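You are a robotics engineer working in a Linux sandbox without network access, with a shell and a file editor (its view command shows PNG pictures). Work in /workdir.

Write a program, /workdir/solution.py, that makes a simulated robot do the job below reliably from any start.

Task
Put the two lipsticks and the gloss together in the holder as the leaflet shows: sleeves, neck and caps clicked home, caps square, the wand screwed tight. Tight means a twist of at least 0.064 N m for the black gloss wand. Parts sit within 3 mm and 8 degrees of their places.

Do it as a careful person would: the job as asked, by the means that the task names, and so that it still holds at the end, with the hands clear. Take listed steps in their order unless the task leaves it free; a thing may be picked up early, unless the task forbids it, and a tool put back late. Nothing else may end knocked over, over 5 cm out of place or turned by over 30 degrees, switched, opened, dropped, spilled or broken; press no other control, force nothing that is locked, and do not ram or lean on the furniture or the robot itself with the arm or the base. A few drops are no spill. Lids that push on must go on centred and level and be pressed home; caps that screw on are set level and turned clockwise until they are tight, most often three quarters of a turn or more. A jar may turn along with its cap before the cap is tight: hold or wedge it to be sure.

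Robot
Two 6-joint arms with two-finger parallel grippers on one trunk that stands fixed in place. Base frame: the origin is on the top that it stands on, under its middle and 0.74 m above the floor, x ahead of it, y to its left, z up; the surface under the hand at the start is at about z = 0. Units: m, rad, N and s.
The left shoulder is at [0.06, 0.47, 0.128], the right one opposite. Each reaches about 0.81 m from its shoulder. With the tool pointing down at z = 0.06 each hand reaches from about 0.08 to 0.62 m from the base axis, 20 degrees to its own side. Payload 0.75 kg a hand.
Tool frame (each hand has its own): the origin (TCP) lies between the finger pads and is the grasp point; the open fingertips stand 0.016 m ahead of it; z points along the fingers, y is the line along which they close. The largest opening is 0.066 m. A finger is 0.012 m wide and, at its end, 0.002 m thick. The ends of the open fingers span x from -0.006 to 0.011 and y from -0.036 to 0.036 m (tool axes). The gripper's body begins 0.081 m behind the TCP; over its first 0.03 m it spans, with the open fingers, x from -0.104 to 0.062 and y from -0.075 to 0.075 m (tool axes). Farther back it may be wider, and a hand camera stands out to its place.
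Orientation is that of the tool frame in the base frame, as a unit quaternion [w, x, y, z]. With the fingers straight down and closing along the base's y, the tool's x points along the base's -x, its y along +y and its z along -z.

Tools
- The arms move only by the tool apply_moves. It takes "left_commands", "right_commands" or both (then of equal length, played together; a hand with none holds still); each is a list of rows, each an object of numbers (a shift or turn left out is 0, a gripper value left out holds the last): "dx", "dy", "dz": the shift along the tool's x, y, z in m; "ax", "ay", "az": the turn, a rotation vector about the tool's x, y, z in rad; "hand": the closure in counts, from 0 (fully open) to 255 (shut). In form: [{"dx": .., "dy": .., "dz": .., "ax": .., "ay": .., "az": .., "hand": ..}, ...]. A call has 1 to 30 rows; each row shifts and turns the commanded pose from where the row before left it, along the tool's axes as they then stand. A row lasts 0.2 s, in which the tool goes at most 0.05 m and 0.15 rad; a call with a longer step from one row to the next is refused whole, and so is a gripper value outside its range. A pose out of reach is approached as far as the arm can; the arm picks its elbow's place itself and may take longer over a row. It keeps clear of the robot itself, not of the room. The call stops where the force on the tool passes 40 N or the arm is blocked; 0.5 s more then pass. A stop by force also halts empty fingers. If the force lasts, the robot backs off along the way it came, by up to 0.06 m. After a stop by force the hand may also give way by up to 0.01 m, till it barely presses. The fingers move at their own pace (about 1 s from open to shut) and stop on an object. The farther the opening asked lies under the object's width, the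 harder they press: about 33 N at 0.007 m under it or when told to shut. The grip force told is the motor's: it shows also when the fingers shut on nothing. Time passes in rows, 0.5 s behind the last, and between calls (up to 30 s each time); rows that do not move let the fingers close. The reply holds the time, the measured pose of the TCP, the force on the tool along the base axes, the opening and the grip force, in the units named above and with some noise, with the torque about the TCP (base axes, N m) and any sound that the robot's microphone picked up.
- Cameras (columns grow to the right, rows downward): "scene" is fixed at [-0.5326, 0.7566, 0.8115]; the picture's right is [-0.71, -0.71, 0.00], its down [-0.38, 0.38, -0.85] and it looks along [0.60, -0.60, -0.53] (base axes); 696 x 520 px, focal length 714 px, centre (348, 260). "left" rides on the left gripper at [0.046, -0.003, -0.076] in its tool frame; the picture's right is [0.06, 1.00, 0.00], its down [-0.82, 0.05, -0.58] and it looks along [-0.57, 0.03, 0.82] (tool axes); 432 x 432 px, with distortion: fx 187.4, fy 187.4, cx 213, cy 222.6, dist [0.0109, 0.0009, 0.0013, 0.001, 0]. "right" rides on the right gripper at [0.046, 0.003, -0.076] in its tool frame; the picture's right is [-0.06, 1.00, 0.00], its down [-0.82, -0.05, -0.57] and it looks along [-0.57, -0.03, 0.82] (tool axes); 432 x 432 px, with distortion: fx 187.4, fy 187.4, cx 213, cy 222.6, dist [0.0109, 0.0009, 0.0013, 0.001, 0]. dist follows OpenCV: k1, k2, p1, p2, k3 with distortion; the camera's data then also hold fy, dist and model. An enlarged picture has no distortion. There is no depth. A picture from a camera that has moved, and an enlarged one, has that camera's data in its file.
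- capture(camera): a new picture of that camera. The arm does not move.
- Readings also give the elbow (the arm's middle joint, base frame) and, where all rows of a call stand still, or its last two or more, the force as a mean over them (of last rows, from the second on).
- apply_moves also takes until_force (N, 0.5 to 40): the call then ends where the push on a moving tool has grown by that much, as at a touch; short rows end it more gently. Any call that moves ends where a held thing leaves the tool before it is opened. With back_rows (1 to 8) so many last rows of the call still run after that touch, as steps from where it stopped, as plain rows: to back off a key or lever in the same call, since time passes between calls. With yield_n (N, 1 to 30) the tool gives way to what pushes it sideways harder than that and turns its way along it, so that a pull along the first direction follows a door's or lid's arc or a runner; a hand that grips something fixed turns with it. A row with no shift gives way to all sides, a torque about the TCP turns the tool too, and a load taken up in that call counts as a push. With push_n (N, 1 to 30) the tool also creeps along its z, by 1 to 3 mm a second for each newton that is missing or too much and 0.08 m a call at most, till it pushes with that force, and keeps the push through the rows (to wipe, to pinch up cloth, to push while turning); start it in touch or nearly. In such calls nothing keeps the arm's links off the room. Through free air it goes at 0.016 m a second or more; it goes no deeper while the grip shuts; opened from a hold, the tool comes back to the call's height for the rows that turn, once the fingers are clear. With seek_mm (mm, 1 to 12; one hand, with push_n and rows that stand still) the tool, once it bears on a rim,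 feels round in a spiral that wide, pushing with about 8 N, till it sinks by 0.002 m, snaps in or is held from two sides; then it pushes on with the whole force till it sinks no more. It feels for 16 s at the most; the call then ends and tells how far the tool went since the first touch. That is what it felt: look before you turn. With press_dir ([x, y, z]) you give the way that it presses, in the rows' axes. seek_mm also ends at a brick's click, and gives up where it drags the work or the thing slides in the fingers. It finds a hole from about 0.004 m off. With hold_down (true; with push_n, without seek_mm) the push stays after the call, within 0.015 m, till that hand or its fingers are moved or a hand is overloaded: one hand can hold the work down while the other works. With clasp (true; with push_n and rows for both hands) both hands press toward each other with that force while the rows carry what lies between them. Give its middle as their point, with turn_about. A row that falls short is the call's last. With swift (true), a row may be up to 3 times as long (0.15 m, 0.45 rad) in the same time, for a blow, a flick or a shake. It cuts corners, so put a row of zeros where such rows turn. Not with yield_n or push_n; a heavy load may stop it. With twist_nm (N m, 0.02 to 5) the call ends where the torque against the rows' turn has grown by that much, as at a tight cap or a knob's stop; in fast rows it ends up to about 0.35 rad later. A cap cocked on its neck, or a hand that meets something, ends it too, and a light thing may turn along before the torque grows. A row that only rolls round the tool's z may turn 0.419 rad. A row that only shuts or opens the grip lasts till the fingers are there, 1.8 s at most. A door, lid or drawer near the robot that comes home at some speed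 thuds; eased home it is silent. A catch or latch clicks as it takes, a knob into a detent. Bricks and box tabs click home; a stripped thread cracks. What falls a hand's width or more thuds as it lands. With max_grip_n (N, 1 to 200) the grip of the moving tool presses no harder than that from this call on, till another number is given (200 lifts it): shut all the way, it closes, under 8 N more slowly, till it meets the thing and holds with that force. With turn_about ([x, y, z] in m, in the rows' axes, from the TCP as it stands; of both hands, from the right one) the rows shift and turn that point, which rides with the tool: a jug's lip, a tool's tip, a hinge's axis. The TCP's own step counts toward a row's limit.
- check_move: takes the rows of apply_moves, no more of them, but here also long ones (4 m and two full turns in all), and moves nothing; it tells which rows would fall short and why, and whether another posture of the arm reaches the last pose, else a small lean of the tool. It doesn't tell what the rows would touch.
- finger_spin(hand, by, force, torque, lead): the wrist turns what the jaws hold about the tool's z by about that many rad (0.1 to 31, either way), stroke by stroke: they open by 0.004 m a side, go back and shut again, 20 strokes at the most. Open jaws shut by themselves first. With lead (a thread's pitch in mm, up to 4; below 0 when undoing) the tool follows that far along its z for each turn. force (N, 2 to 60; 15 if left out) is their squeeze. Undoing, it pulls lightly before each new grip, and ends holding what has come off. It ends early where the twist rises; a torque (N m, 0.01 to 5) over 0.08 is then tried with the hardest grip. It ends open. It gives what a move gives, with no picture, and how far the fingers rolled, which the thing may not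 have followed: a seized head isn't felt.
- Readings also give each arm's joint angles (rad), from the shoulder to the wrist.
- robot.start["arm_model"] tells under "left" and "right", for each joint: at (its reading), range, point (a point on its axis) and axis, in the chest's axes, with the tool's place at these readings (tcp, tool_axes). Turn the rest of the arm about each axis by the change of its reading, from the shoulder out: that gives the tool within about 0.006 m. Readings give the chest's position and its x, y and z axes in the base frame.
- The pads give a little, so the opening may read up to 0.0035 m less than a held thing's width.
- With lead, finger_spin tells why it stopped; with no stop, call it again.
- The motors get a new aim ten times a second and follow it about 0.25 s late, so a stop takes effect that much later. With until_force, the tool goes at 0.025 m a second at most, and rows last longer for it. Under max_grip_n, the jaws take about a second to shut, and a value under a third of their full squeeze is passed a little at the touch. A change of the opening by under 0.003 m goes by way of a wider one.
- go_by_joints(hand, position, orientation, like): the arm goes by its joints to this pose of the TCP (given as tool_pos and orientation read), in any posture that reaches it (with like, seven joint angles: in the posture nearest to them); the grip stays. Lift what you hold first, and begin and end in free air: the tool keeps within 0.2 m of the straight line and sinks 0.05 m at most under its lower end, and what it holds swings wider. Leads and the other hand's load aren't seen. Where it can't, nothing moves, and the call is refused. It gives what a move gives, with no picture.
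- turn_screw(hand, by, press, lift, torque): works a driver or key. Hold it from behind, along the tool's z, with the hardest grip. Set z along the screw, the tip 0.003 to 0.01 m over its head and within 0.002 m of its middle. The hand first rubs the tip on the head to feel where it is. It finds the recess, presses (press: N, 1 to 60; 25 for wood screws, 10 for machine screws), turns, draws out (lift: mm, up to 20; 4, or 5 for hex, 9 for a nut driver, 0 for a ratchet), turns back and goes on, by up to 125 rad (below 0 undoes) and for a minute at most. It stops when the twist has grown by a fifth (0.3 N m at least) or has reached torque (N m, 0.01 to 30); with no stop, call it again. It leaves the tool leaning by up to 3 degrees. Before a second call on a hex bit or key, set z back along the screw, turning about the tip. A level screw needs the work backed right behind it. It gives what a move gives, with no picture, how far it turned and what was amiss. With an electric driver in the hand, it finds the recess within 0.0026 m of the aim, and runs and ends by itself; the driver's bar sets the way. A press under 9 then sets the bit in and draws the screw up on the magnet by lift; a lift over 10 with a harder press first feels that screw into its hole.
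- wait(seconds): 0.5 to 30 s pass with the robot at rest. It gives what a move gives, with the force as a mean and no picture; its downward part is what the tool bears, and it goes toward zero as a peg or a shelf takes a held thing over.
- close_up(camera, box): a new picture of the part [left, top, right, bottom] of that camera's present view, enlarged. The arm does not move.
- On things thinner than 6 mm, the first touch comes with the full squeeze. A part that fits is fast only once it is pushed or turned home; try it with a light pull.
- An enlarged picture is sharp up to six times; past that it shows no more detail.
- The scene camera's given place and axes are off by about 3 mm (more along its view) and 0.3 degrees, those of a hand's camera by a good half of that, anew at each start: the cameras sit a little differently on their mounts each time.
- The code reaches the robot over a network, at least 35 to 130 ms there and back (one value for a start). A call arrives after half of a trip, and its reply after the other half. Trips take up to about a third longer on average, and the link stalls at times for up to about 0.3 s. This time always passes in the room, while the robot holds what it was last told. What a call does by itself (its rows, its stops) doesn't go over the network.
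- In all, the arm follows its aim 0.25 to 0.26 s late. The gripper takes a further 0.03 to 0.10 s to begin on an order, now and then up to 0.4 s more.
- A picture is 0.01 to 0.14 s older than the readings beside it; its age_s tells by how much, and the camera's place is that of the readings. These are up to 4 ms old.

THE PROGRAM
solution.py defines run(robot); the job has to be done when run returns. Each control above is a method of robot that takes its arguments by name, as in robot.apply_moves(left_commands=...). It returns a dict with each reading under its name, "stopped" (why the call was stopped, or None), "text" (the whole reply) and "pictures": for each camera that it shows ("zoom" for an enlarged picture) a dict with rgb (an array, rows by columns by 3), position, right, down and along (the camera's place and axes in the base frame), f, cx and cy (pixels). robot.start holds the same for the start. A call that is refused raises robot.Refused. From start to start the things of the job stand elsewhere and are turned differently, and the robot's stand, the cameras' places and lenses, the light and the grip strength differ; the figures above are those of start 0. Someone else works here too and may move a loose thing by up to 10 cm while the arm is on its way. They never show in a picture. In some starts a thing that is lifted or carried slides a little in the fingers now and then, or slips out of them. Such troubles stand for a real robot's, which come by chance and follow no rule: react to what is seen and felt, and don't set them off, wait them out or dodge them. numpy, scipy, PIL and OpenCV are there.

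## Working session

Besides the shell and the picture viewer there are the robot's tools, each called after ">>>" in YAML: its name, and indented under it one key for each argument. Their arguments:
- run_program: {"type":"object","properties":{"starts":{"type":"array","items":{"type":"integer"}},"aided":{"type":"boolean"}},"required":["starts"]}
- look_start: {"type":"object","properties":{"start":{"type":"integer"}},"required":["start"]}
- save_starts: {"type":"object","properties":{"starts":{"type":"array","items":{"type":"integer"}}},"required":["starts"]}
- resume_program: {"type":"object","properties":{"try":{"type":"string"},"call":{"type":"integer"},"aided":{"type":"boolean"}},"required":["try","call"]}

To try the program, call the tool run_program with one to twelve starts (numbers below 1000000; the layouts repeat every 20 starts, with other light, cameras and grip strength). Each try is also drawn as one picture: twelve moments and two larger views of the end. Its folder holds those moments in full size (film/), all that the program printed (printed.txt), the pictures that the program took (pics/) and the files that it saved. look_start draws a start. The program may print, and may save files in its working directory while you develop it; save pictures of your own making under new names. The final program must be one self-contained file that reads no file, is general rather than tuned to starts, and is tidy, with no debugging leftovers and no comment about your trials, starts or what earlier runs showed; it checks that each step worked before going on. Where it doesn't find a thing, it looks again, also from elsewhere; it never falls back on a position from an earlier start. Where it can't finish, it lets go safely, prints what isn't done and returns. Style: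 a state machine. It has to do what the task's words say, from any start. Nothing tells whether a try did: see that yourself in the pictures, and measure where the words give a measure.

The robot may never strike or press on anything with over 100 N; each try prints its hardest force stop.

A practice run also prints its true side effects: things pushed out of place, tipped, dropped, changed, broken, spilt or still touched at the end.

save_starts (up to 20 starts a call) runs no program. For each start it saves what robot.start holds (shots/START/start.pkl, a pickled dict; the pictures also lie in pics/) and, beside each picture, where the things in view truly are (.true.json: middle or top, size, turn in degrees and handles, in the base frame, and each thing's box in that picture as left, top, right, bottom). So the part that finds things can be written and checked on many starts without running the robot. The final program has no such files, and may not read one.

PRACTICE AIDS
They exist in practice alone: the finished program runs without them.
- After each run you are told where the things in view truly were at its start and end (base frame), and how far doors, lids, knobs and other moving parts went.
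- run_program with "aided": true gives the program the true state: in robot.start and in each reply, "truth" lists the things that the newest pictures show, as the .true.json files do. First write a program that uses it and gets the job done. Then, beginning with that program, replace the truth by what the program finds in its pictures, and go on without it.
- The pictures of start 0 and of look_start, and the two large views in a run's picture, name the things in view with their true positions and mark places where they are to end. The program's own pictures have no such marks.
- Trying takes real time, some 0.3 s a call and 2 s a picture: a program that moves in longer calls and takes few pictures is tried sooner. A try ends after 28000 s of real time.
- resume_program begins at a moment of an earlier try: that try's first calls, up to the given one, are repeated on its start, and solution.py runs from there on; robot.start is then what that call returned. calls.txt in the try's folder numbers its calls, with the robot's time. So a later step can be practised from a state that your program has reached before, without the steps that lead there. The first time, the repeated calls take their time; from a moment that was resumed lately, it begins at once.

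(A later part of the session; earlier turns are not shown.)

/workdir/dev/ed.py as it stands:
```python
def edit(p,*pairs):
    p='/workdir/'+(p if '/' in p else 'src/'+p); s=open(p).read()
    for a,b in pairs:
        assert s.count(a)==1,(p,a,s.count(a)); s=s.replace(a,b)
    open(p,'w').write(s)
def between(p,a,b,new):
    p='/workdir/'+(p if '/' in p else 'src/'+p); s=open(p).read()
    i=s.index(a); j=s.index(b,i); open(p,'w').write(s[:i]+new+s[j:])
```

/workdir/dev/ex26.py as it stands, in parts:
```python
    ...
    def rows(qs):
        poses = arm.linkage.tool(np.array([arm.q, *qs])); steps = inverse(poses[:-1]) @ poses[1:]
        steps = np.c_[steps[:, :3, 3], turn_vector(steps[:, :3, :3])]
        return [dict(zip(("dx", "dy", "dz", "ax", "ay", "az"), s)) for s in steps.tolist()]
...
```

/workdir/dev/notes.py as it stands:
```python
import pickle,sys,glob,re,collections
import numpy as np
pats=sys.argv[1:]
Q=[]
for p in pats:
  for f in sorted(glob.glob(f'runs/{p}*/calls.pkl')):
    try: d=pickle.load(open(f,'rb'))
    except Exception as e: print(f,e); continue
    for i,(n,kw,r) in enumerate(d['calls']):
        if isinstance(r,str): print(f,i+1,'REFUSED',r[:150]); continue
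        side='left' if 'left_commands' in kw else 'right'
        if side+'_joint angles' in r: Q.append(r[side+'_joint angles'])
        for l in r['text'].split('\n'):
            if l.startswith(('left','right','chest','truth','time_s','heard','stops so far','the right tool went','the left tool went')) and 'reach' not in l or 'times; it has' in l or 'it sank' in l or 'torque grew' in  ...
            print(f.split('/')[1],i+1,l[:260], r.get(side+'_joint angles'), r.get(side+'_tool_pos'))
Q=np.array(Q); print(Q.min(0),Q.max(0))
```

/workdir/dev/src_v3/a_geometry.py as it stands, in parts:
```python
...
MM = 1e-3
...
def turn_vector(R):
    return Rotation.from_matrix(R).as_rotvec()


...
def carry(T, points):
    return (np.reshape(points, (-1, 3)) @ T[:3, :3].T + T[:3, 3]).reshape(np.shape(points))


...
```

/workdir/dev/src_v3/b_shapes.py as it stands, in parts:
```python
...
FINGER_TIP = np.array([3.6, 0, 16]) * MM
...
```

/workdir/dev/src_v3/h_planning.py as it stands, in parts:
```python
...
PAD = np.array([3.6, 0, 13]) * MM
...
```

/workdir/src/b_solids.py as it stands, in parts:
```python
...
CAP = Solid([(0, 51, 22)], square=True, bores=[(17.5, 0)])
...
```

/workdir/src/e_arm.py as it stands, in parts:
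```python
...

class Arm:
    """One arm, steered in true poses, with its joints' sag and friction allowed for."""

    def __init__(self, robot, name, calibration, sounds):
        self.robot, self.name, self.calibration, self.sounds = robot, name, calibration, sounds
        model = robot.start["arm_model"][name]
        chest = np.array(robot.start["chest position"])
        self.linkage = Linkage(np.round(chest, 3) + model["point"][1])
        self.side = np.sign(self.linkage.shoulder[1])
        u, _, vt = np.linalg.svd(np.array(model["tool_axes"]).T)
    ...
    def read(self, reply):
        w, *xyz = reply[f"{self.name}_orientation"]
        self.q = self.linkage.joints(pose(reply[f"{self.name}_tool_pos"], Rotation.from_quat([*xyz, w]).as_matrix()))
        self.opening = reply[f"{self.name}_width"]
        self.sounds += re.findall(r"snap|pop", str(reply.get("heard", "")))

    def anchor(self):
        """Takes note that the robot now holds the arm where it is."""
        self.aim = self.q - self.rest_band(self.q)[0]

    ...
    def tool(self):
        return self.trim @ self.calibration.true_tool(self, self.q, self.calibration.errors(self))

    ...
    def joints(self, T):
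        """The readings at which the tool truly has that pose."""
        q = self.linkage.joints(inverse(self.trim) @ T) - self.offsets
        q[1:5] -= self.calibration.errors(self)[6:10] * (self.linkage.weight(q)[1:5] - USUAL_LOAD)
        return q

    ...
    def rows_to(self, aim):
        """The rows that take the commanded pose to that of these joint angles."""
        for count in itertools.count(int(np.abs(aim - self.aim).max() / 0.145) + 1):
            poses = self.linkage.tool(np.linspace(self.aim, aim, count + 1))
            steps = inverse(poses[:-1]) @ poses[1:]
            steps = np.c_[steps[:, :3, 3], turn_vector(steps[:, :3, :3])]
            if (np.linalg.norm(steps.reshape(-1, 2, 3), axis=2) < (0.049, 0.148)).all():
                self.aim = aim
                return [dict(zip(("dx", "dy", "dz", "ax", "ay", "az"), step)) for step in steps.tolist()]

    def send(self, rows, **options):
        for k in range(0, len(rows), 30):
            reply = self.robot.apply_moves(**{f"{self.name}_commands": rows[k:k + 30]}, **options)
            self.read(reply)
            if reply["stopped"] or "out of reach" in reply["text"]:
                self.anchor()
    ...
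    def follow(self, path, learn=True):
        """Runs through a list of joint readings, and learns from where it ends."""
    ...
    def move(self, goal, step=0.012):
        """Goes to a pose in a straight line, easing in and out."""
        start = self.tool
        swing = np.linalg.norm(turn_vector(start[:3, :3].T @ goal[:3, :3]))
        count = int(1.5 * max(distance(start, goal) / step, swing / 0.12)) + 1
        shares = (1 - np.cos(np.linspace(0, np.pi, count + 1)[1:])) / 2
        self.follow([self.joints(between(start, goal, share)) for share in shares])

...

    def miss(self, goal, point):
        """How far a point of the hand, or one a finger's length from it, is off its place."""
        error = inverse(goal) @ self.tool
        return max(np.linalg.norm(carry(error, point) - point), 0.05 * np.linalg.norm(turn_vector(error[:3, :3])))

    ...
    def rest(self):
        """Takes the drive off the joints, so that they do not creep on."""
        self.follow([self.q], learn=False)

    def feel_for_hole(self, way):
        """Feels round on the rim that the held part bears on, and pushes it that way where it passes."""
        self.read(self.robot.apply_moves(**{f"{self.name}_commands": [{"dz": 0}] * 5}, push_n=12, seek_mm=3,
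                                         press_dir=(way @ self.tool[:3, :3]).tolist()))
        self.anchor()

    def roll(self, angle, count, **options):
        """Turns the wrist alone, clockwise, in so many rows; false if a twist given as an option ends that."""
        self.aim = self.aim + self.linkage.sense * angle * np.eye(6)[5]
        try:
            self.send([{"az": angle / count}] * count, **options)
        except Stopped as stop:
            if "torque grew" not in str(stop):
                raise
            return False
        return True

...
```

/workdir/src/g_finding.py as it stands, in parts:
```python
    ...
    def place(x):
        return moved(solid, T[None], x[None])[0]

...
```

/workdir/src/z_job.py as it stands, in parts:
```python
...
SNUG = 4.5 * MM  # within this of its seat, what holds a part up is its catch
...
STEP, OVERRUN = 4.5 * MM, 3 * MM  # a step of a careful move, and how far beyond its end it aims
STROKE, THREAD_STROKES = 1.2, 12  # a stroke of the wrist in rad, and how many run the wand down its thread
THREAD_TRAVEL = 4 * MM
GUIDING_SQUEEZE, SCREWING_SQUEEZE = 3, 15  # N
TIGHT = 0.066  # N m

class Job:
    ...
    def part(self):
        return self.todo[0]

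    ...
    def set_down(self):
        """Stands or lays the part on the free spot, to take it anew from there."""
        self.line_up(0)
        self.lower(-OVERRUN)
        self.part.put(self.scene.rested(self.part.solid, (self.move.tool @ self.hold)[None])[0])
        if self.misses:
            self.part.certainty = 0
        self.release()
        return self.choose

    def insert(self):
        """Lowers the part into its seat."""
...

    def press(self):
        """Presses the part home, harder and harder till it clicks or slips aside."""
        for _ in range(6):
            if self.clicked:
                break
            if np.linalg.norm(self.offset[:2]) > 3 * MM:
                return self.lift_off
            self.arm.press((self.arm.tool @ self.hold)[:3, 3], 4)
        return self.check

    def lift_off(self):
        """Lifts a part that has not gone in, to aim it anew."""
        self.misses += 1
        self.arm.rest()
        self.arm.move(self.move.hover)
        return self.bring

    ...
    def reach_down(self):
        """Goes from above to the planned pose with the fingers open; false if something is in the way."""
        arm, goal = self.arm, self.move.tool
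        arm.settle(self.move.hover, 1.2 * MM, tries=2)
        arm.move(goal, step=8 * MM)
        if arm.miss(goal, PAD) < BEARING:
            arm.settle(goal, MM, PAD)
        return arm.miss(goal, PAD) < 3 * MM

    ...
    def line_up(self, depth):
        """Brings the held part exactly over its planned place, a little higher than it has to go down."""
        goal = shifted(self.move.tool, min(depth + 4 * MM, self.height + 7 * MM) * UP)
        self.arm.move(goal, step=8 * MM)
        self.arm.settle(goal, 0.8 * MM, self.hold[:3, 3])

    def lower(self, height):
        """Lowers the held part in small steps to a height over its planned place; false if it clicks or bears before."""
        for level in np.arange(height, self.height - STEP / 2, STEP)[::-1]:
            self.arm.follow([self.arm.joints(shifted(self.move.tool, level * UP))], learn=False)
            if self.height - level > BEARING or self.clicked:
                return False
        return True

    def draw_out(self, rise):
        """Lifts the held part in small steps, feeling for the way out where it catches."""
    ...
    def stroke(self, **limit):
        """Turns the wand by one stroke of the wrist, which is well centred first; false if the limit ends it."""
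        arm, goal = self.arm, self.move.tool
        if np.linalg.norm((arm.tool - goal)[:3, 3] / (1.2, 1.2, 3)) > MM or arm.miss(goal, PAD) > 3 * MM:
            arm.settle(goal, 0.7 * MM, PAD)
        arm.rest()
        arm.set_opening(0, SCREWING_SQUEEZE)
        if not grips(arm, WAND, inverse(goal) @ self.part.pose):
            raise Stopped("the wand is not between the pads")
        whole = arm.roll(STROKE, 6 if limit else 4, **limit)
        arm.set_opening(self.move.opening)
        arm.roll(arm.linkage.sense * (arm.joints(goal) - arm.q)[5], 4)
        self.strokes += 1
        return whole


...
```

```bash
cd /workdir && python3 - <<'E'
import sys; sys.path.insert(0,'dev')
from ed import *
between('e_arm.py','    def miss(self, goal, point):','    def press(self','''    def miss(self, goal, point, height=1.0):
        """How far a point of the hand, or one a finger's length from it, is off; that share of its height counts."""
        shift = (carry(self.tool, point) - carry(goal, point)) * (1, 1, height)
        return max(np.linalg.norm(shift), 0.05 * np.linalg.norm(turn_vector(goal[:3, :3].T @ self.tool[:3, :3])))

    def settle(self, goal, tolerance, point, height=1.0, tries=3):
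        """Corrects the pose in free air till a point of the hand is that near to its place."""
        for _ in range(tries):
            if self.miss(goal, point, height) > tolerance:
                self.follow([self.joints(goal)])

''')
between('e_arm.py','    def feel_for_hole(self','    def roll(self','''    def feel_for_hole(self, way):
        """Feels round on the rim that the held part bears on, and pushes it that way where it passes."""
        way = way @ self.tool[:3, :3]
        if not self.command([{"dz": 0}] * 5, push_n=12, seek_mm=3, press_dir=way.tolist())["stopped"]:
            self.command([row_of(2 * MM * way)] * 5, until_force=1)  # only a stop takes the push off
        self.anchor()

''')
edit('e_arm.py',
('''                return [dict(zip(("dx", "dy", "dz", "ax", "ay", "az"), step)) for step in steps.tolist()]

    def send(self, rows, **options):
        for k in range(0, len(rows), 30):
            reply = self.robot.apply_moves(**{f"{self.name}_commands": rows[k:k + 30]}, **options)
            self.read(reply)
''','''                return [row_of(step) for step in steps]

    def command(self, rows, **options):
        reply = self.robot.apply_moves(**{f"{self.name}_commands": rows}, **options)
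        self.read(reply)
        return reply

    def send(self, rows, **options):
        for k in range(0, len(rows), 30):
            reply = self.command(rows[k:k + 30], **options)
'''),
('''class Arm:
''','''def row_of(step):
    return dict(zip(("dx", "dy", "dz", "ax", "ay", "az"), step.tolist()))


class Arm:
'''))
edit('z_job.py',
("arm.settle(self.move.hover, 1.2 * MM, tries=2)","arm.settle(self.move.hover, 1.2 * MM, FINGER_TIP, height=0.5, tries=2)"),
("self.arm.settle(goal, 0.8 * MM, self.hold[:3, 3])","self.arm.settle(goal, 0.7 * MM, self.hold[:3, 3], height=0.25, tries=5)"),
("""        if np.linalg.norm((arm.tool - goal)[:3, 3] / (1.2, 1.2, 3)) > MM or arm.miss(goal, PAD) > 3 * MM:
            arm.settle(goal, 0.7 * MM, PAD)
""","""        arm.settle(goal, 1.2 * MM, PAD, height=0.4)
"""),
("""        self.lower(-OVERRUN)
        if self.height > SNUG and not self.clicked:
            self.arm.feel""","""        if part.solid is CAP and self.lower(SLEEVE_RIM + STEP):
            self.line_up(SLEEVE_RIM)
        self.lower(-OVERRUN)
        if self.height > SNUG and not self.clicked:
            self.arm.feel"""),
("THREAD_TRAVEL = 4 * MM\n","THREAD_TRAVEL = 4 * MM\nSLEEVE_RIM = 30 * MM  # how far above its seat a cap meets the sleeve\n"),
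("""        self.arm.rest()
        self.arm.move(self.move.hover)
        return self.bring""","""        self.arm.rest()
        self.draw_out(self.move.rise - self.height)
        return self.bring"""))
E
./mk.sh dev/trace.py
```

```text
2280 solution.py
```

>>> run_program:
  starts: [435,419,421,426,427,432]
  aided: true

```text
start 435: the program ran to its end; ended at 844 s after 626 calls; force stops 0; side effects: none; picture: runs/043_start435/film.png
truly, at the start (base frame, m): garnet lipstick case middle [0.447, -0.055, 0.011], turned 66.0 degrees; garnet lipstick bullet middle [0.358, -0.303, 0.006], turned 180.0 degrees; petal lipstick case middle [0.384, 0.292, 0.012], turned -156.0 degrees; petal lipstick bullet middle [0.403, -0.142, 0.026], turned 96.0 degrees; coral gloss tube middle [0.264, -0.345, 0.033], turned 113.0 degrees; gold twist sleeve middle [0.15, 0.079, 0.024], turned -138.0 degrees; garnet lipstick cap middle [0.196, 0.054, 0.034], turned -129.0 degrees; silver twist sleeve middle [0.445, 0.076, 0.024], turned -78.0 degrees; petal lipstick cap middle [0.136, 0.219, 0.026], turned -92.0 degrees; white wiper neck middle [0.42, -0.357, 0.008], turned 129.0 degrees; black gloss wand middle [0.38, -0.225, 0.06], turned 90.0 degrees; steel lipstick holder middle [0.29, -0.01, 0.019], turned -90.0 degrees; green work board middle [0.3, -0.01, 0.035], turned -90.0 degrees; lip set leaflet middle [0.565, -0.01, 0.133], turned -90.0 degrees; white wash cloth middle [0.255, -0.442, 0.019]
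truly, at the end (base frame, m): garnet lipstick case middle [0.29, 0.048, 0.03], turned 0.0 degrees; petal lipstick case middle [0.29, -0.01, 0.03], turned -90.0 degrees; petal lipstick bullet middle [0.29, -0.01, 0.07], turned 57.0 degrees; coral gloss tube middle [0.29, -0.068, 0.051], turned 88.0 degrees; garnet lipstick cap middle [0.29, 0.048, 0.068], turned -90.0 degrees; silver twist sleeve middle [0.29, -0.01, 0.048], turned 50.0 degrees; petal lipstick cap middle [0.29, -0.01, 0.068], turned 0.0 degrees; white wiper neck middle [0.29, -0.068, 0.087], turned -142.0 degrees; black gloss wand middle [0.29, -0.068, 0.078], turned -40.0 degrees; white wash cloth middle [0.255, -0.442, 0.019]; lilac tray middle [0.39, -0.705, 0.018], turned -90.0 degrees
The set is together.

start 419: the program ran to its end; ended at 674 s after 541 calls; force stops 0; side effects: none; picture: runs/043_start419/film.png
truly, at the start (base frame, m): garnet lipstick case middle [0.13, -0.015, 0.012], turned 164.0 degrees; garnet lipstick bullet middle [0.435, -0.077, 0.026], turned 136.0 degrees; petal lipstick case middle [0.249, 0.071, 0.02], turned -161.0 degrees; petal lipstick bullet middle [0.297, -0.296, 0.018], turned -21.0 degrees; coral gloss tube middle [0.348, -0.297, 0.033], turned -21.0 degrees; gold twist sleeve middle [0.389, 0.176, 0.032], turned 28.0 degrees; garnet lipstick cap middle [0.492, -0.036, 0.021], turned 90.0 degrees; silver twist sleeve middle [0.187, 0.024, 0.024], turned 0.0 degrees; petal lipstick cap middle [0.238, -0.047, 0.034], turned 49.0 degrees; white wiper neck middle [0.435, -0.323, 0.011], turned 1.0 degrees; black gloss wand middle [0.43, -0.225, 0.06], turned 90.0 degrees; steel lipstick holder middle [0.34, -0.01, 0.019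], turned -90.0 degrees; green work board middle [0.35, -0.01, 0.035], turned -90.0 degrees; white wash cloth middle [0.305, -0.442, 0.019]; lip set leaflet middle [0.607, -0.025, 0.133], turned -90.0 degrees; lilac tray middle [0.44, -0.705, 0.018], turned -90.0 degrees
truly, at the end (base frame, m): garnet lipstick case middle [0.34, 0.048, 0.03], turned -180.0 degrees; garnet lipstick bullet middle [0.34, 0.047, 0.07], turned 126.0 degrees; petal lipstick case middle [0.34, -0.01, 0.03], turned -90.0 degrees; petal lipstick bullet middle [0.34, -0.009, 0.07], turned -48.0 degrees; coral gloss tube middle [0.34, -0.068, 0.051], turned -92.0 degrees; garnet lipstick cap middle [0.34, 0.048, 0.068], turned 90.0 degrees; silver twist sleeve middle [0.34, -0.01, 0.048], turned -68.0 degrees; petal lipstick cap middle [0.34, -0.01, 0.068], turned -1.0 degrees; black gloss wand middle [0.34, -0.068, 0.078], turned -39.0 degrees; white wash cloth middle [0.305, -0.442, 0.019]
The set is together.

start 421: the program ran to its end; ended at 751 s after 539 calls; force stops 0; side effects: none; picture: runs/043_start421/film.png
truly, at the start (base frame, m): garnet lipstick case middle [0.384, -0.122, 0.02], turned 41.0 degrees; garnet lipstick bullet middle [0.398, 0.02, 0.026], turned 17.0 degrees; petal lipstick case middle [0.367, -0.074, 0.02], turned 85.0 degrees; petal lipstick bullet middle [0.131, -0.061, 0.018], turned 179.0 degrees; coral gloss tube middle [0.131, -0.28, 0.01], turned 12.0 degrees; gold twist sleeve middle [0.242, 0.225, 0.024], turned -130.0 degrees; garnet lipstick cap middle [0.439, 0.064, 0.026], turned 46.0 degrees; silver twist sleeve middle [0.145, -0.123, 0.008], turned -90.0 degrees; petal lipstick cap middle [0.221, 0.018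, 0.034], turned -160.0 degrees; white wiper neck middle [0.321, -0.368, 0.011], turned 6.0 degrees; black gloss wand middle [0.38, -0.275, 0.06], turned 90.0 degrees; steel lipstick holder middle [0.29, -0.06, 0.019], turned -90.0 degrees; green work board middle [0.3, -0.06, 0.035], turned -90.0 degrees; lip set leaflet middle [0.565, -0.06, 0.133], turned -90.0 degrees; white wash cloth middle [0.255, -0.492, 0.019]
truly, at the end (base frame, m): garnet lipstick case middle [0.29, -0.001, 0.03], turned 0.0 degrees; garnet lipstick bullet middle [0.29, -0.001, 0.07], turned 67.0 degrees; petal lipstick case middle [0.29, -0.06, 0.03], turned 0.0 degrees; coral gloss tube middle [0.29, -0.118, 0.051], turned -92.0 degrees; gold twist sleeve middle [0.29, -0.001, 0.048], turned -91.0 degrees; garnet lipstick cap middle [0.29, -0.001, 0.068], turned -179.0 degrees; silver twist sleeve middle [0.29, -0.06, 0.048], turned -12.0 degrees; petal lipstick cap middle [0.29, -0.06, 0.068], turned 89.0 degrees; black gloss wand middle [0.29, -0.118, 0.078], turned -37.0 degrees; white wash cloth middle [0.255, -0.492, 0.019]
Interrupted: a pose is out of reach
The set is together.

start 426: the program ran to its end; ended at 1356 s after 857 calls; force stops 15, the hardest at 64 N; side effects: lips leaflet is still touched; picture: runs/043_start426/film.png
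truly, at the start (base frame, m): garnet lipstick case middle [0.136, 0.241, 0.012], turned 149.0 degrees; garnet lipstick bullet middle [0.221, -0.073, 0.026], turned 6.0 degrees; petal lipstick case middle [0.257, 0.251, 0.02], turned 151.0 degrees; petal lipstick bullet middle [0.201, -0.217, 0.026], turned 14.0 degrees; coral gloss tube middle [0.389, -0.135, 0.041], turned -56.0 degrees; gold twist sleeve middle [0.151, 0.153, 0.024], turned -82.0 degrees; garnet lipstick cap middle [0.381, -0.095, 0.034], turned -62.0 degrees; silver twist sleeve middle [0.194, 0.038, 0.032], turned 160.0 degrees; petal lipstick cap middle [0.108, 0.191, 0.026], turned 15.0 degrees; white wiper neck middle [0.455, -0.216, 0.008], turned 59.0 degrees; black gloss wand middle [0.38, -0.225, 0.06], turned 90.0 degrees; steel lipstick holder middle [0.29, -0.01, 0.019], turned -90.0 degrees; green work board middle [0.3, -0.01, 0.035], turned -90.0 degrees; lip set leaflet middle [0.536, 0.007, 0.133], turned -89.0 degrees; white wash cloth middle [0.255, -0.442, 0.019]
truly, at the end (base frame, m): garnet lipstick case middle [0.291, 0.048, 0.03], turned 180.0 degrees; petal lipstick case middle [0.292, -0.009, 0.03], turned -180.0 degrees; coral gloss tube middle [0.292, -0.067, 0.051], turned -90.0 degrees; garnet lipstick cap middle [0.292, 0.048, 0.068], turned 2.0 degrees; petal lipstick cap middle [0.292, -0.009, 0.067], turned 89.0 degrees; black gloss wand middle [0.383, -0.224, 0.06], turned 89.0 degrees; white wash cloth middle [0.255, -0.442, 0.019]; lip set leaflet middle [0.218, -0.168, 0.088], turned -12.0 degrees
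d pose is now the measured one
Interrupted: stopped in row 4 (right hand): the force on the tool passed its limit at 42 N (the readings are from after the stop); the commanded pose is now the measured one
Interrupted: stopped in row 17 (right hand): the force on the tool passed its limit at 40 N (the readings are from after the stop); the commanded pose is now the measured one
Interrupted: stopped in row 7 (right hand): the force on the tool passed its limit at 40 N (the readings are from after the stop); the commanded pose is now the measured one
Interrupted: stopped in row 12 (right hand): the force on the tool passed its limit at 40 N (the readings are from after the stop); the commanded pose is now the measured one
Interrupted: stopped in row 6 (right hand): the force on the tool passed its limit at 40 N (the readings are from after the stop); the commanded pose is now the measured one
Interrupted: stopped in row 26 (right hand): the force on the tool passed its limit at 40 N (the readings are from after the stop); the commanded pose is now the measured one
Interrupted: stopped in row 11 (right hand): the force on the tool passed its limit at 40 N (the readings are from after the stop); the commanded pose is now the measured one
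Interrupted: stopped in row 18 (left hand): the force on the tool passed its limit at 40 N (the readings are from after the stop); the commanded pose is now the measured one
Interrupted: stopped in row 11 (left hand): the force on the tool passed its limit at 40 N (the readings are from after the stop); the commanded pose is now the measured one
Interrupted: stopped in row 9 (left hand): the force on the tool passed its limit at 44 N (the readings are from after the stop); the commanded pose is now the measured one
Interrupted: stopped in row 5 (left hand): the force on the tool passed its limit at 55 N (the readings are from after the stop); the commanded pose is now the measured one
Interrupted: stopped in row 3 (left hand): the force on the tool passed its limit at 54 N (the readings are from after the stop); the commanded pose is now the measured one
Interrupted: stopped in row 3 (left hand): the force on the tool passed its limit at 64 N (the readings are from after the stop); the commanded pose is now the measured one
Interrupted: stopped in row 4 (left hand): the force on the tool passed its limit at 61 N (the readings are from after the stop); the commanded pose is now the measured one
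Not done: wiper neck, gloss wand.

start 427: the program ran to its end; ended at 816 s after 619 calls; force stops 0; side effects: none; picture: runs/043_start427/film.png
truly, at the start (base frame, m): garnet lipstick case middle [0.058, 0.113, 0.012], turned 101.0 degrees; garnet lipstick bullet middle [0.413, -0.034, 0.026], turned 68.0 degrees; petal lipstick case middle [0.208, 0.284, 0.011], turned -30.0 degrees; petal lipstick bullet middle [0.336, -0.129, 0.026], turned 134.0 degrees; coral gloss tube middle [0.376, -0.057, 0.041], turned -11.0 degrees; gold twist sleeve middle [0.122, 0.081, 0.024], turned -146.0 degrees; garnet lipstick cap middle [0.134, -0.06, 0.011], turned 91.0 degrees; silver twist sleeve middle [0.223, -0.112, 0.032], turned 9.0 degrees; petal lipstick cap middle [0.188, 0.179, 0.034], turned 160.0 degrees; white wiper neck middle [0.404, 0.014, 0.019], turned 113.0 degrees; black gloss wand middle [0.38, -0.225, 0.06], turned 90.0 degrees; steel lipstick holder middle [0.29, -0.01, 0.019], turned -90.0 degrees; green work board middle [0.3, -0.01, 0.035], turned -90.0 degrees; lip set leaflet middle [0.543, -0.011, 0.133], turned -88.0 degrees; white wash cloth middle [0.255, -0.442, 0.019]
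truly, at the end (base frame, m): garnet lipstick case middle [0.29, 0.048, 0.03], turned 180.0 degrees; garnet lipstick bullet middle [0.29, 0.048, 0.07], turned 23.0 degrees; petal lipstick case middle [0.29, -0.01, 0.03], turned 0.0 degrees; coral gloss tube middle [0.29, -0.068, 0.051], turned -92.0 degrees; garnet lipstick cap middle [0.29, 0.048, 0.068], turned 180.0 degrees; petal lipstick cap middle [0.29, -0.01, 0.068], turned -90.0 degrees; white wiper neck middle [0.29, -0.068, 0.087], turned 2.0 degrees; black gloss wand middle [0.29, -0.068, 0.078], turned -48.0 degrees; white wash cloth middle [0.255, -0.442, 0.019]
The set is together.

start 432: the program ran to its end; ended at 739 s after 548 calls; force stops 0; side effects: none; picture: runs/043_start432/film.png
truly, at the start (base frame, m): garnet lipstick case middle [0.161, -0.11, 0.011], turned -66.0 degrees; garnet lipstick bullet middle [0.362, -0.08, 0.026], turned -10.0 degrees; petal lipstick case middle [0.374, -0.008, 0.02], turned -29.0 degrees; petal lipstick bullet middle [0.187, 0.07, 0.026], turned -175.0 degrees; coral gloss tube middle [0.152, -0.223, 0.033], turned -18.0 degrees; gold twist sleeve middle [0.281, 0.272, 0.024], turned -73.0 degrees; garnet lipstick cap middle [0.207, 0.033, 0.034], turned -151.0 degrees; silver twist sleeve middle [0.152, -0.06, 0.008], turned 90.0 degrees; petal lipstick cap middle [0.406, 0.158, 0.034], turned -127.0 degrees; white wiper neck middle [0.126, -0.12, 0.011], turned -114.0 degrees; black gloss wand middle [0.38, -0.225, 0.06], turned 90.0 degrees; steel lipstick holder middle [0.29, -0.01, 0.019], turned -90.0 degrees; green work board middle [0.3, -0.01, 0.035], turned -90.0 degrees; lip set leaflet middle [0.543, -0.045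, 0.133], turned -93.0 degrees; white wash cloth middle [0.255, -0.442, 0.019]
truly, at the end (base frame, m): garnet lipstick case middle [0.29, 0.048, 0.03], turned 180.0 degrees; garnet lipstick bullet middle [0.29, 0.049, 0.07], turned -49.0 degrees; petal lipstick case middle [0.29, -0.01, 0.03], turned -90.0 degrees; coral gloss tube middle [0.29, -0.068, 0.051], turned -92.0 degrees; gold twist sleeve middle [0.29, 0.048, 0.048], turned -39.0 degrees; garnet lipstick cap middle [0.29, 0.048, 0.068], turned -89.0 degrees; petal lipstick cap middle [0.29, -0.01, 0.068], turned -90.0 degrees; white wiper neck middle [0.29, -0.068, 0.087], turned 79.0 degrees; black gloss wand middle [0.29, -0.068, 0.078], turned -42.0 degrees; white wash cloth middle [0.255, -0.442, 0.019]; lip set leaflet middle [0.543, -0.045, 0.133], turned -93.0 degrees
The set is together.
```

```bash
cd /workdir; grep -n "" runs/043_start426/trace.txt | sed -n '/choose wiper/,$p' | cut -c1-175 | head -70; grep -n "leaflet" runs/043_start426/trace.txt | head -3; python3 dev/notes.py 043 | cut -c1-220 | head -20
```

```text
325:[323 t437] choose wiper neck
326:     pick right c3.4 pad [ 456.8 -217.1   11.8] hd 112 tilt 60 roll -8 op 24 cpu 0
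327:[323 t437] approach wiper neck
328:        travel 32 [ 0.6 -2.5 -0.5] [ 0.  -0.1 -0.2]
329:        travel 12 [-0.7 -1.2 -0.9] [-0.3  0.2  0.1]
330:     refind False score 0.21 shift [-0.   8.5  1.2] [ 457.3 -208.6    9.7] tilt 105 | true tilt 105 err [-0.5  8.   1.7] <<< agree [0 0 0]
331:[330 t450] survey wiper neck
332:        travel 41 [ 0.6 -0.3 -1.1] [-0.1  0.3 -0.1]
333:        travel 5 [-1.8 -0.9 -1.7] [ 0.2  0.1 -0.2]
334:        travel 15 [2.  1.  2.4] [ 0.1 -0.3 -0.2]
335:        travel 7 [ 0.8  0.9 -0.3] [-0.4  0.1  0.2]
336:        travel 29 [-0.4 -1.1 -0.2] [-0.1  0.1  0.2]
337:        travel 38 [-1.2 -0.6  0.3] [-0.1 -0.2  0. ]
338:        travel 32 [ 0.3  0.6 -1. ] [-0.2  0.2 -0.1]
339:        travel 5 [-2.   0.9  1.7] [ 0.  -0.2  0.2]
340:        travel 15 [ 0.9  0.3 -0.6] [0.  0.4 0.2]
341:        travel 6 [ 2.1 -2.2 -0.3] [-0.1  0.1 -0.1]
342:        travel 28 [0.1 2.  0.4] [-0.1 -0.3 -0.2]
343:     wiper neck [ 457.7 -216.7    8.8] tilt 105 | true tilt 105 err [-0.   0.1  0.8] margin 28 rival 
344:     gloss wand [ 382.9 -225.7   59.8] tilt 0 | true tilt 0 err [ 0.2 -0.1 -0.2] margin 0  socket
345:     leaflet [151.   59.9   0. ] board [303.4 -10.2  -3.4 293.6 -10.2  -3.7] cpu 22
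346:[377 t517] choose wiper neck
347:[377 t517] inspect wiper neck
348:        travel 38 [ 1.  -0.1  1.2] [ 0.3 -0.2  0.1]
349:        travel 44 [ 1.7 -2.3  3.3] [ 0.5 -0.2 -0.2]
350:     refind True score 0.48 shift [ 2.2 -4.8  0.4] [ 459.9 -221.5    9.2] tilt 105 | true tilt 105 err [ 2.2 -4.7  1.2] <<< agree [0 0 0]
351:     [ 457.7 -216.7    8.8] tilt 105 | true tilt 105 err [-0.   0.   0.8] margin 31
352:[384 t552] choose wiper neck
353:     pick right c0.6 pad [ 457.2 -215.8    8.9] hd -62 tilt -40 roll -2 op 30 cpu 1
354:[384 t552] approach wiper neck
355:        travel 21 [-0.  -1.1 -0.4] [-0.3  0.   0.1]
356:     refind True score 0.45 shift [-0.4  1.4  1.4] [ 457.3 -215.4   10.2] tilt 105 | true tilt 105 err [-0.4  1.4  2.2] <<< agree [ 0  0 91]
357:     this way by 23
358:[388 t560] grasp wiper neck
359:        settle 1 [-0.5  0.3 -1.9] [-0.2  0.2 -0.2]
360:        move 6 [0.1 0.7 0. ] [-0.1  0.   0. ]
361:        move 3 [1.2 0.3 0.2] [0.1 0.1 0.2]
362:     width 16.0
363:[392 t566] bring wiper neck
364:   #393 apply_moves stopped: None heard: pop
365:   #394 apply_moves stopped: None heard: snap
366:        travel 32 [-3.9  1.5  2.9] [0.4 0.2 0.6]
367:     to right c7.8 pad [203.  -10.2  12.5] hd 30 tilt 65 roll -0 op 26 | hold d[-4.9  0.  -1.4] r[-0.   0.3  0. ]
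368:     held [200.3  -8.   44.9] tilt 1 | true tilt 3 err [4.9 1.9 9.9] <<<
369:[397 t574] set_down wiper neck
370:        move 5 [-5.3  7.8 19.7] [ 2.1 -0.8  0.8]
371:        settle 1 [-5.7  8.9 19.2] [ 2.3 -0.9  1. ]
372:   #400 apply_moves stopped: stopped in row 1 (right hand): the force on the tool passed its limit at 42 N (the readings are from after the stop); the commanded pose is no
373:[400 t578] recover wiper neck
374:         out 4.5 [0.  0.5 2.8] [-1.7, 5.0, -6.8]
375:         out 9.0 [ 0.5 -0.7  5.5] [-0.3, 0.6, -6.3]
376:         out 13.5 [-0.1 -0.5 11.6] [-0.2, 1.3, -7.4]
377:         out 18.0 [-0.5  0.4 16.2] [-2.0, 9.0, -7.5]
378:         out 22.5 [-0.4  0.2 20.1] [-2.0, 2.0, -7.0]
379:         out 27.0 [-0.6 -0.2 24.6] [-1.5, 5.7, -5.7]
380:[407 t585] bring wiper neck
381:   #408 apply_moves stopped: None heard: snap
382:        travel 30 [0.5 0.2 5. ] [ 0.7 -0.  -0. ]
383:     to right c8.4 pad [141.7 -65.4   9. ] hd 75 tilt -24 roll -0 op 20 | hold d[ 0.5 -0.  -0.4] r[-0.   0.2  0. ]
384:     held [143.8 -59.6  32.6] tilt 89 | true tilt 92 err [ 0.5  3.1 -2.4] <<<
385:[411 t592] set_down wiper neck
386:   #412 apply_moves stopped: stopped in row 4 (right hand): the force on the tool passed its limit at 42 N (the readings are from after the stop); the commanded pose is no
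387:[412 t595] recover wiper neck
388:         out 4.5 [-0.3 -0.3  2.7] [0.3, -0.8, -5.1]
389:         out 9.0 [-0.3 -0.3  6.9] [-0.8, -0.9, -5.1]
390:         out 13.5 [-0.3 -0.1 11.5] [-0.4, 0.1, -5.2]
391:         out 18.0 [-0.6 -0.7 16. ] [-1.3, -0.5, -5.4]
392:         out 22.5 [-0.3  0.2 20.1] [-1.3, -0.8, -5.4]
393:         out 27.0 [-0.2 -0.  25. ] [-0.2, 0.2, -5.8]
394:[419 t601] bring wiper neck
26:     leaflet [140.5  15.5   0. ] board [302.9 -10.5  -3.7 293.1 -10.5  -3.6] cpu 63
345:     leaflet [151.   59.9   0. ] board [303.4 -10.2  -3.4 293.6 -10.2  -3.7] cpu 22
499:     leaflet [ 150.1 -140.3    0. ] board [303.4 -10.1  -3.3 293.6 -10.   -3.6] cpu 25
043_start421 112 right hand out of reach, approached as far as the arm can: row 5 (row 5: the arm would meet the robot's body; short by 0.004 m and 0.0 rad) [2.028, 0.079, 0.0, 2.639, -0.915, 1.152, 2.449] [0.1287, -0.28
043_start426 400 stopped in row 1 (right hand): the force on the tool passed its limit at 42 N (the readings are from after the stop); the commanded pose is now the measured one [1.651, 0.489, 0.0, 2.039, -1.703, 0.967, 
043_start426 412 stopped in row 4 (right hand): the force on the tool passed its limit at 42 N (the readings are from after the stop); the commanded pose is now the measured one [1.361, 0.627, 0.0, 1.33, 0.033, 1.611, 0.
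043_start426 420 stopped in row 17 (right hand): the force on the tool passed its limit at 40 N (the readings are from after the stop); the commanded pose is now the measured one [1.443, 0.539, 0.0, 1.354, -0.407, 1.384,
043_start426 429 stopped in row 7 (right hand): the force on the tool passed its limit at 40 N (the readings are from after the stop); the commanded pose is now the measured one [1.157, 0.264, 0.0, 1.852, 0.552, 0.983, 1
043_start426 435 stopped in row 3 (right hand): the force on the tool changed by as much as was asked; the commanded pose now lies on the row's line, as far along as the tool got [1.161, 0.157, 0.0, 1.681, 0.471, 1.223, 
043_start426 437 stopped in row 12 (right hand): the force on the tool passed its limit at 40 N (the readings are from after the stop); the commanded pose is now the measured one [1.408, 0.264, 0.0, 1.782, -0.489, 0.775,
043_start426 454 stopped in row 6 (right hand): the force on the tool passed its limit at 40 N (the readings are from after the stop); the commanded pose is now the measured one [1.159, 0.552, 0.0, 1.595, 0.494, 1.693, -
043_start426 460 stopped in row 3 (right hand): the force on the tool changed by as much as was asked; the commanded pose now lies on the row's line, as far along as the tool got [1.161, 0.424, 0.0, 1.478, 0.518, 1.902, 
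043_start426 462 the right wrist leant on something, up to 18 N [1.056, 0.314, 0.0, 1.785, -0.574, 1.588, 2.628] [0.3125, -0.2441, 0.1005]
043_start426 462 stopped in row 26 (right hand): the force on the tool passed its limit at 40 N (the readings are from after the stop); the commanded pose is now the measured one [1.056, 0.314, 0.0, 1.785, -0.574, 1.588,
043_start426 826 stopped in row 11 (right hand): the force on the tool passed its limit at 40 N (the readings are from after the stop); the commanded pose is now the measured one [0.84, 0.014, 0.0, 1.497, -0.084, 1.459, 
043_start426 833 stopped in row 18 (left hand): the force on the tool passed its limit at 40 N (the readings are from after the stop); the commanded pose is now the measured one [0.367, 0.963, 0.0, 0.679, 0.419, 1.07, 2.
043_start426 838 stopped in row 11 (left hand): the force on the tool passed its limit at 40 N (the readings are from after the stop); the commanded pose is now the measured one [0.4, 0.668, 0.0, 0.991, 0.592, 0.588, -0.
043_start426 843 stopped in row 9 (left hand): the force on the tool passed its limit at 44 N (the readings are from after the stop); the commanded pose is now the measured one [0.367, 0.771, 0.0, 0.897, 0.771, 0.628, -0
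043_start426 846 stopped in row 5 (left hand): the force on the tool passed its limit at 55 N (the readings are from after the stop); the commanded pose is now the measured one [0.36, 0.773, 0.0, 0.85, 0.733, 0.686, -0.3
043_start426 849 stopped in row 3 (left hand): the force on the tool passed its limit at 54 N (the readings are from after the stop); the commanded pose is now the measured one [0.358, 0.773, 0.0, 0.846, 0.721, 0.696, -0
043_start426 852 stopped in row 3 (left hand): the force on the tool passed its limit at 64 N (the readings are from after the stop); the commanded pose is now the measured one [0.361, 0.773, 0.0, 0.843, 0.71, 0.71, -0.3
043_start426 855 stopped in row 4 (left hand): the force on the tool passed its limit at 61 N (the readings are from after the stop); the commanded pose is now the measured one [0.367, 0.771, 0.0, 0.857, 0.682, 0.719, -0
[-0.19  -0.592  0.     0.595 -1.703  0.55  -2.702] [2.028 0.963 0.    2.641 1.07  1.946 2.765]
```

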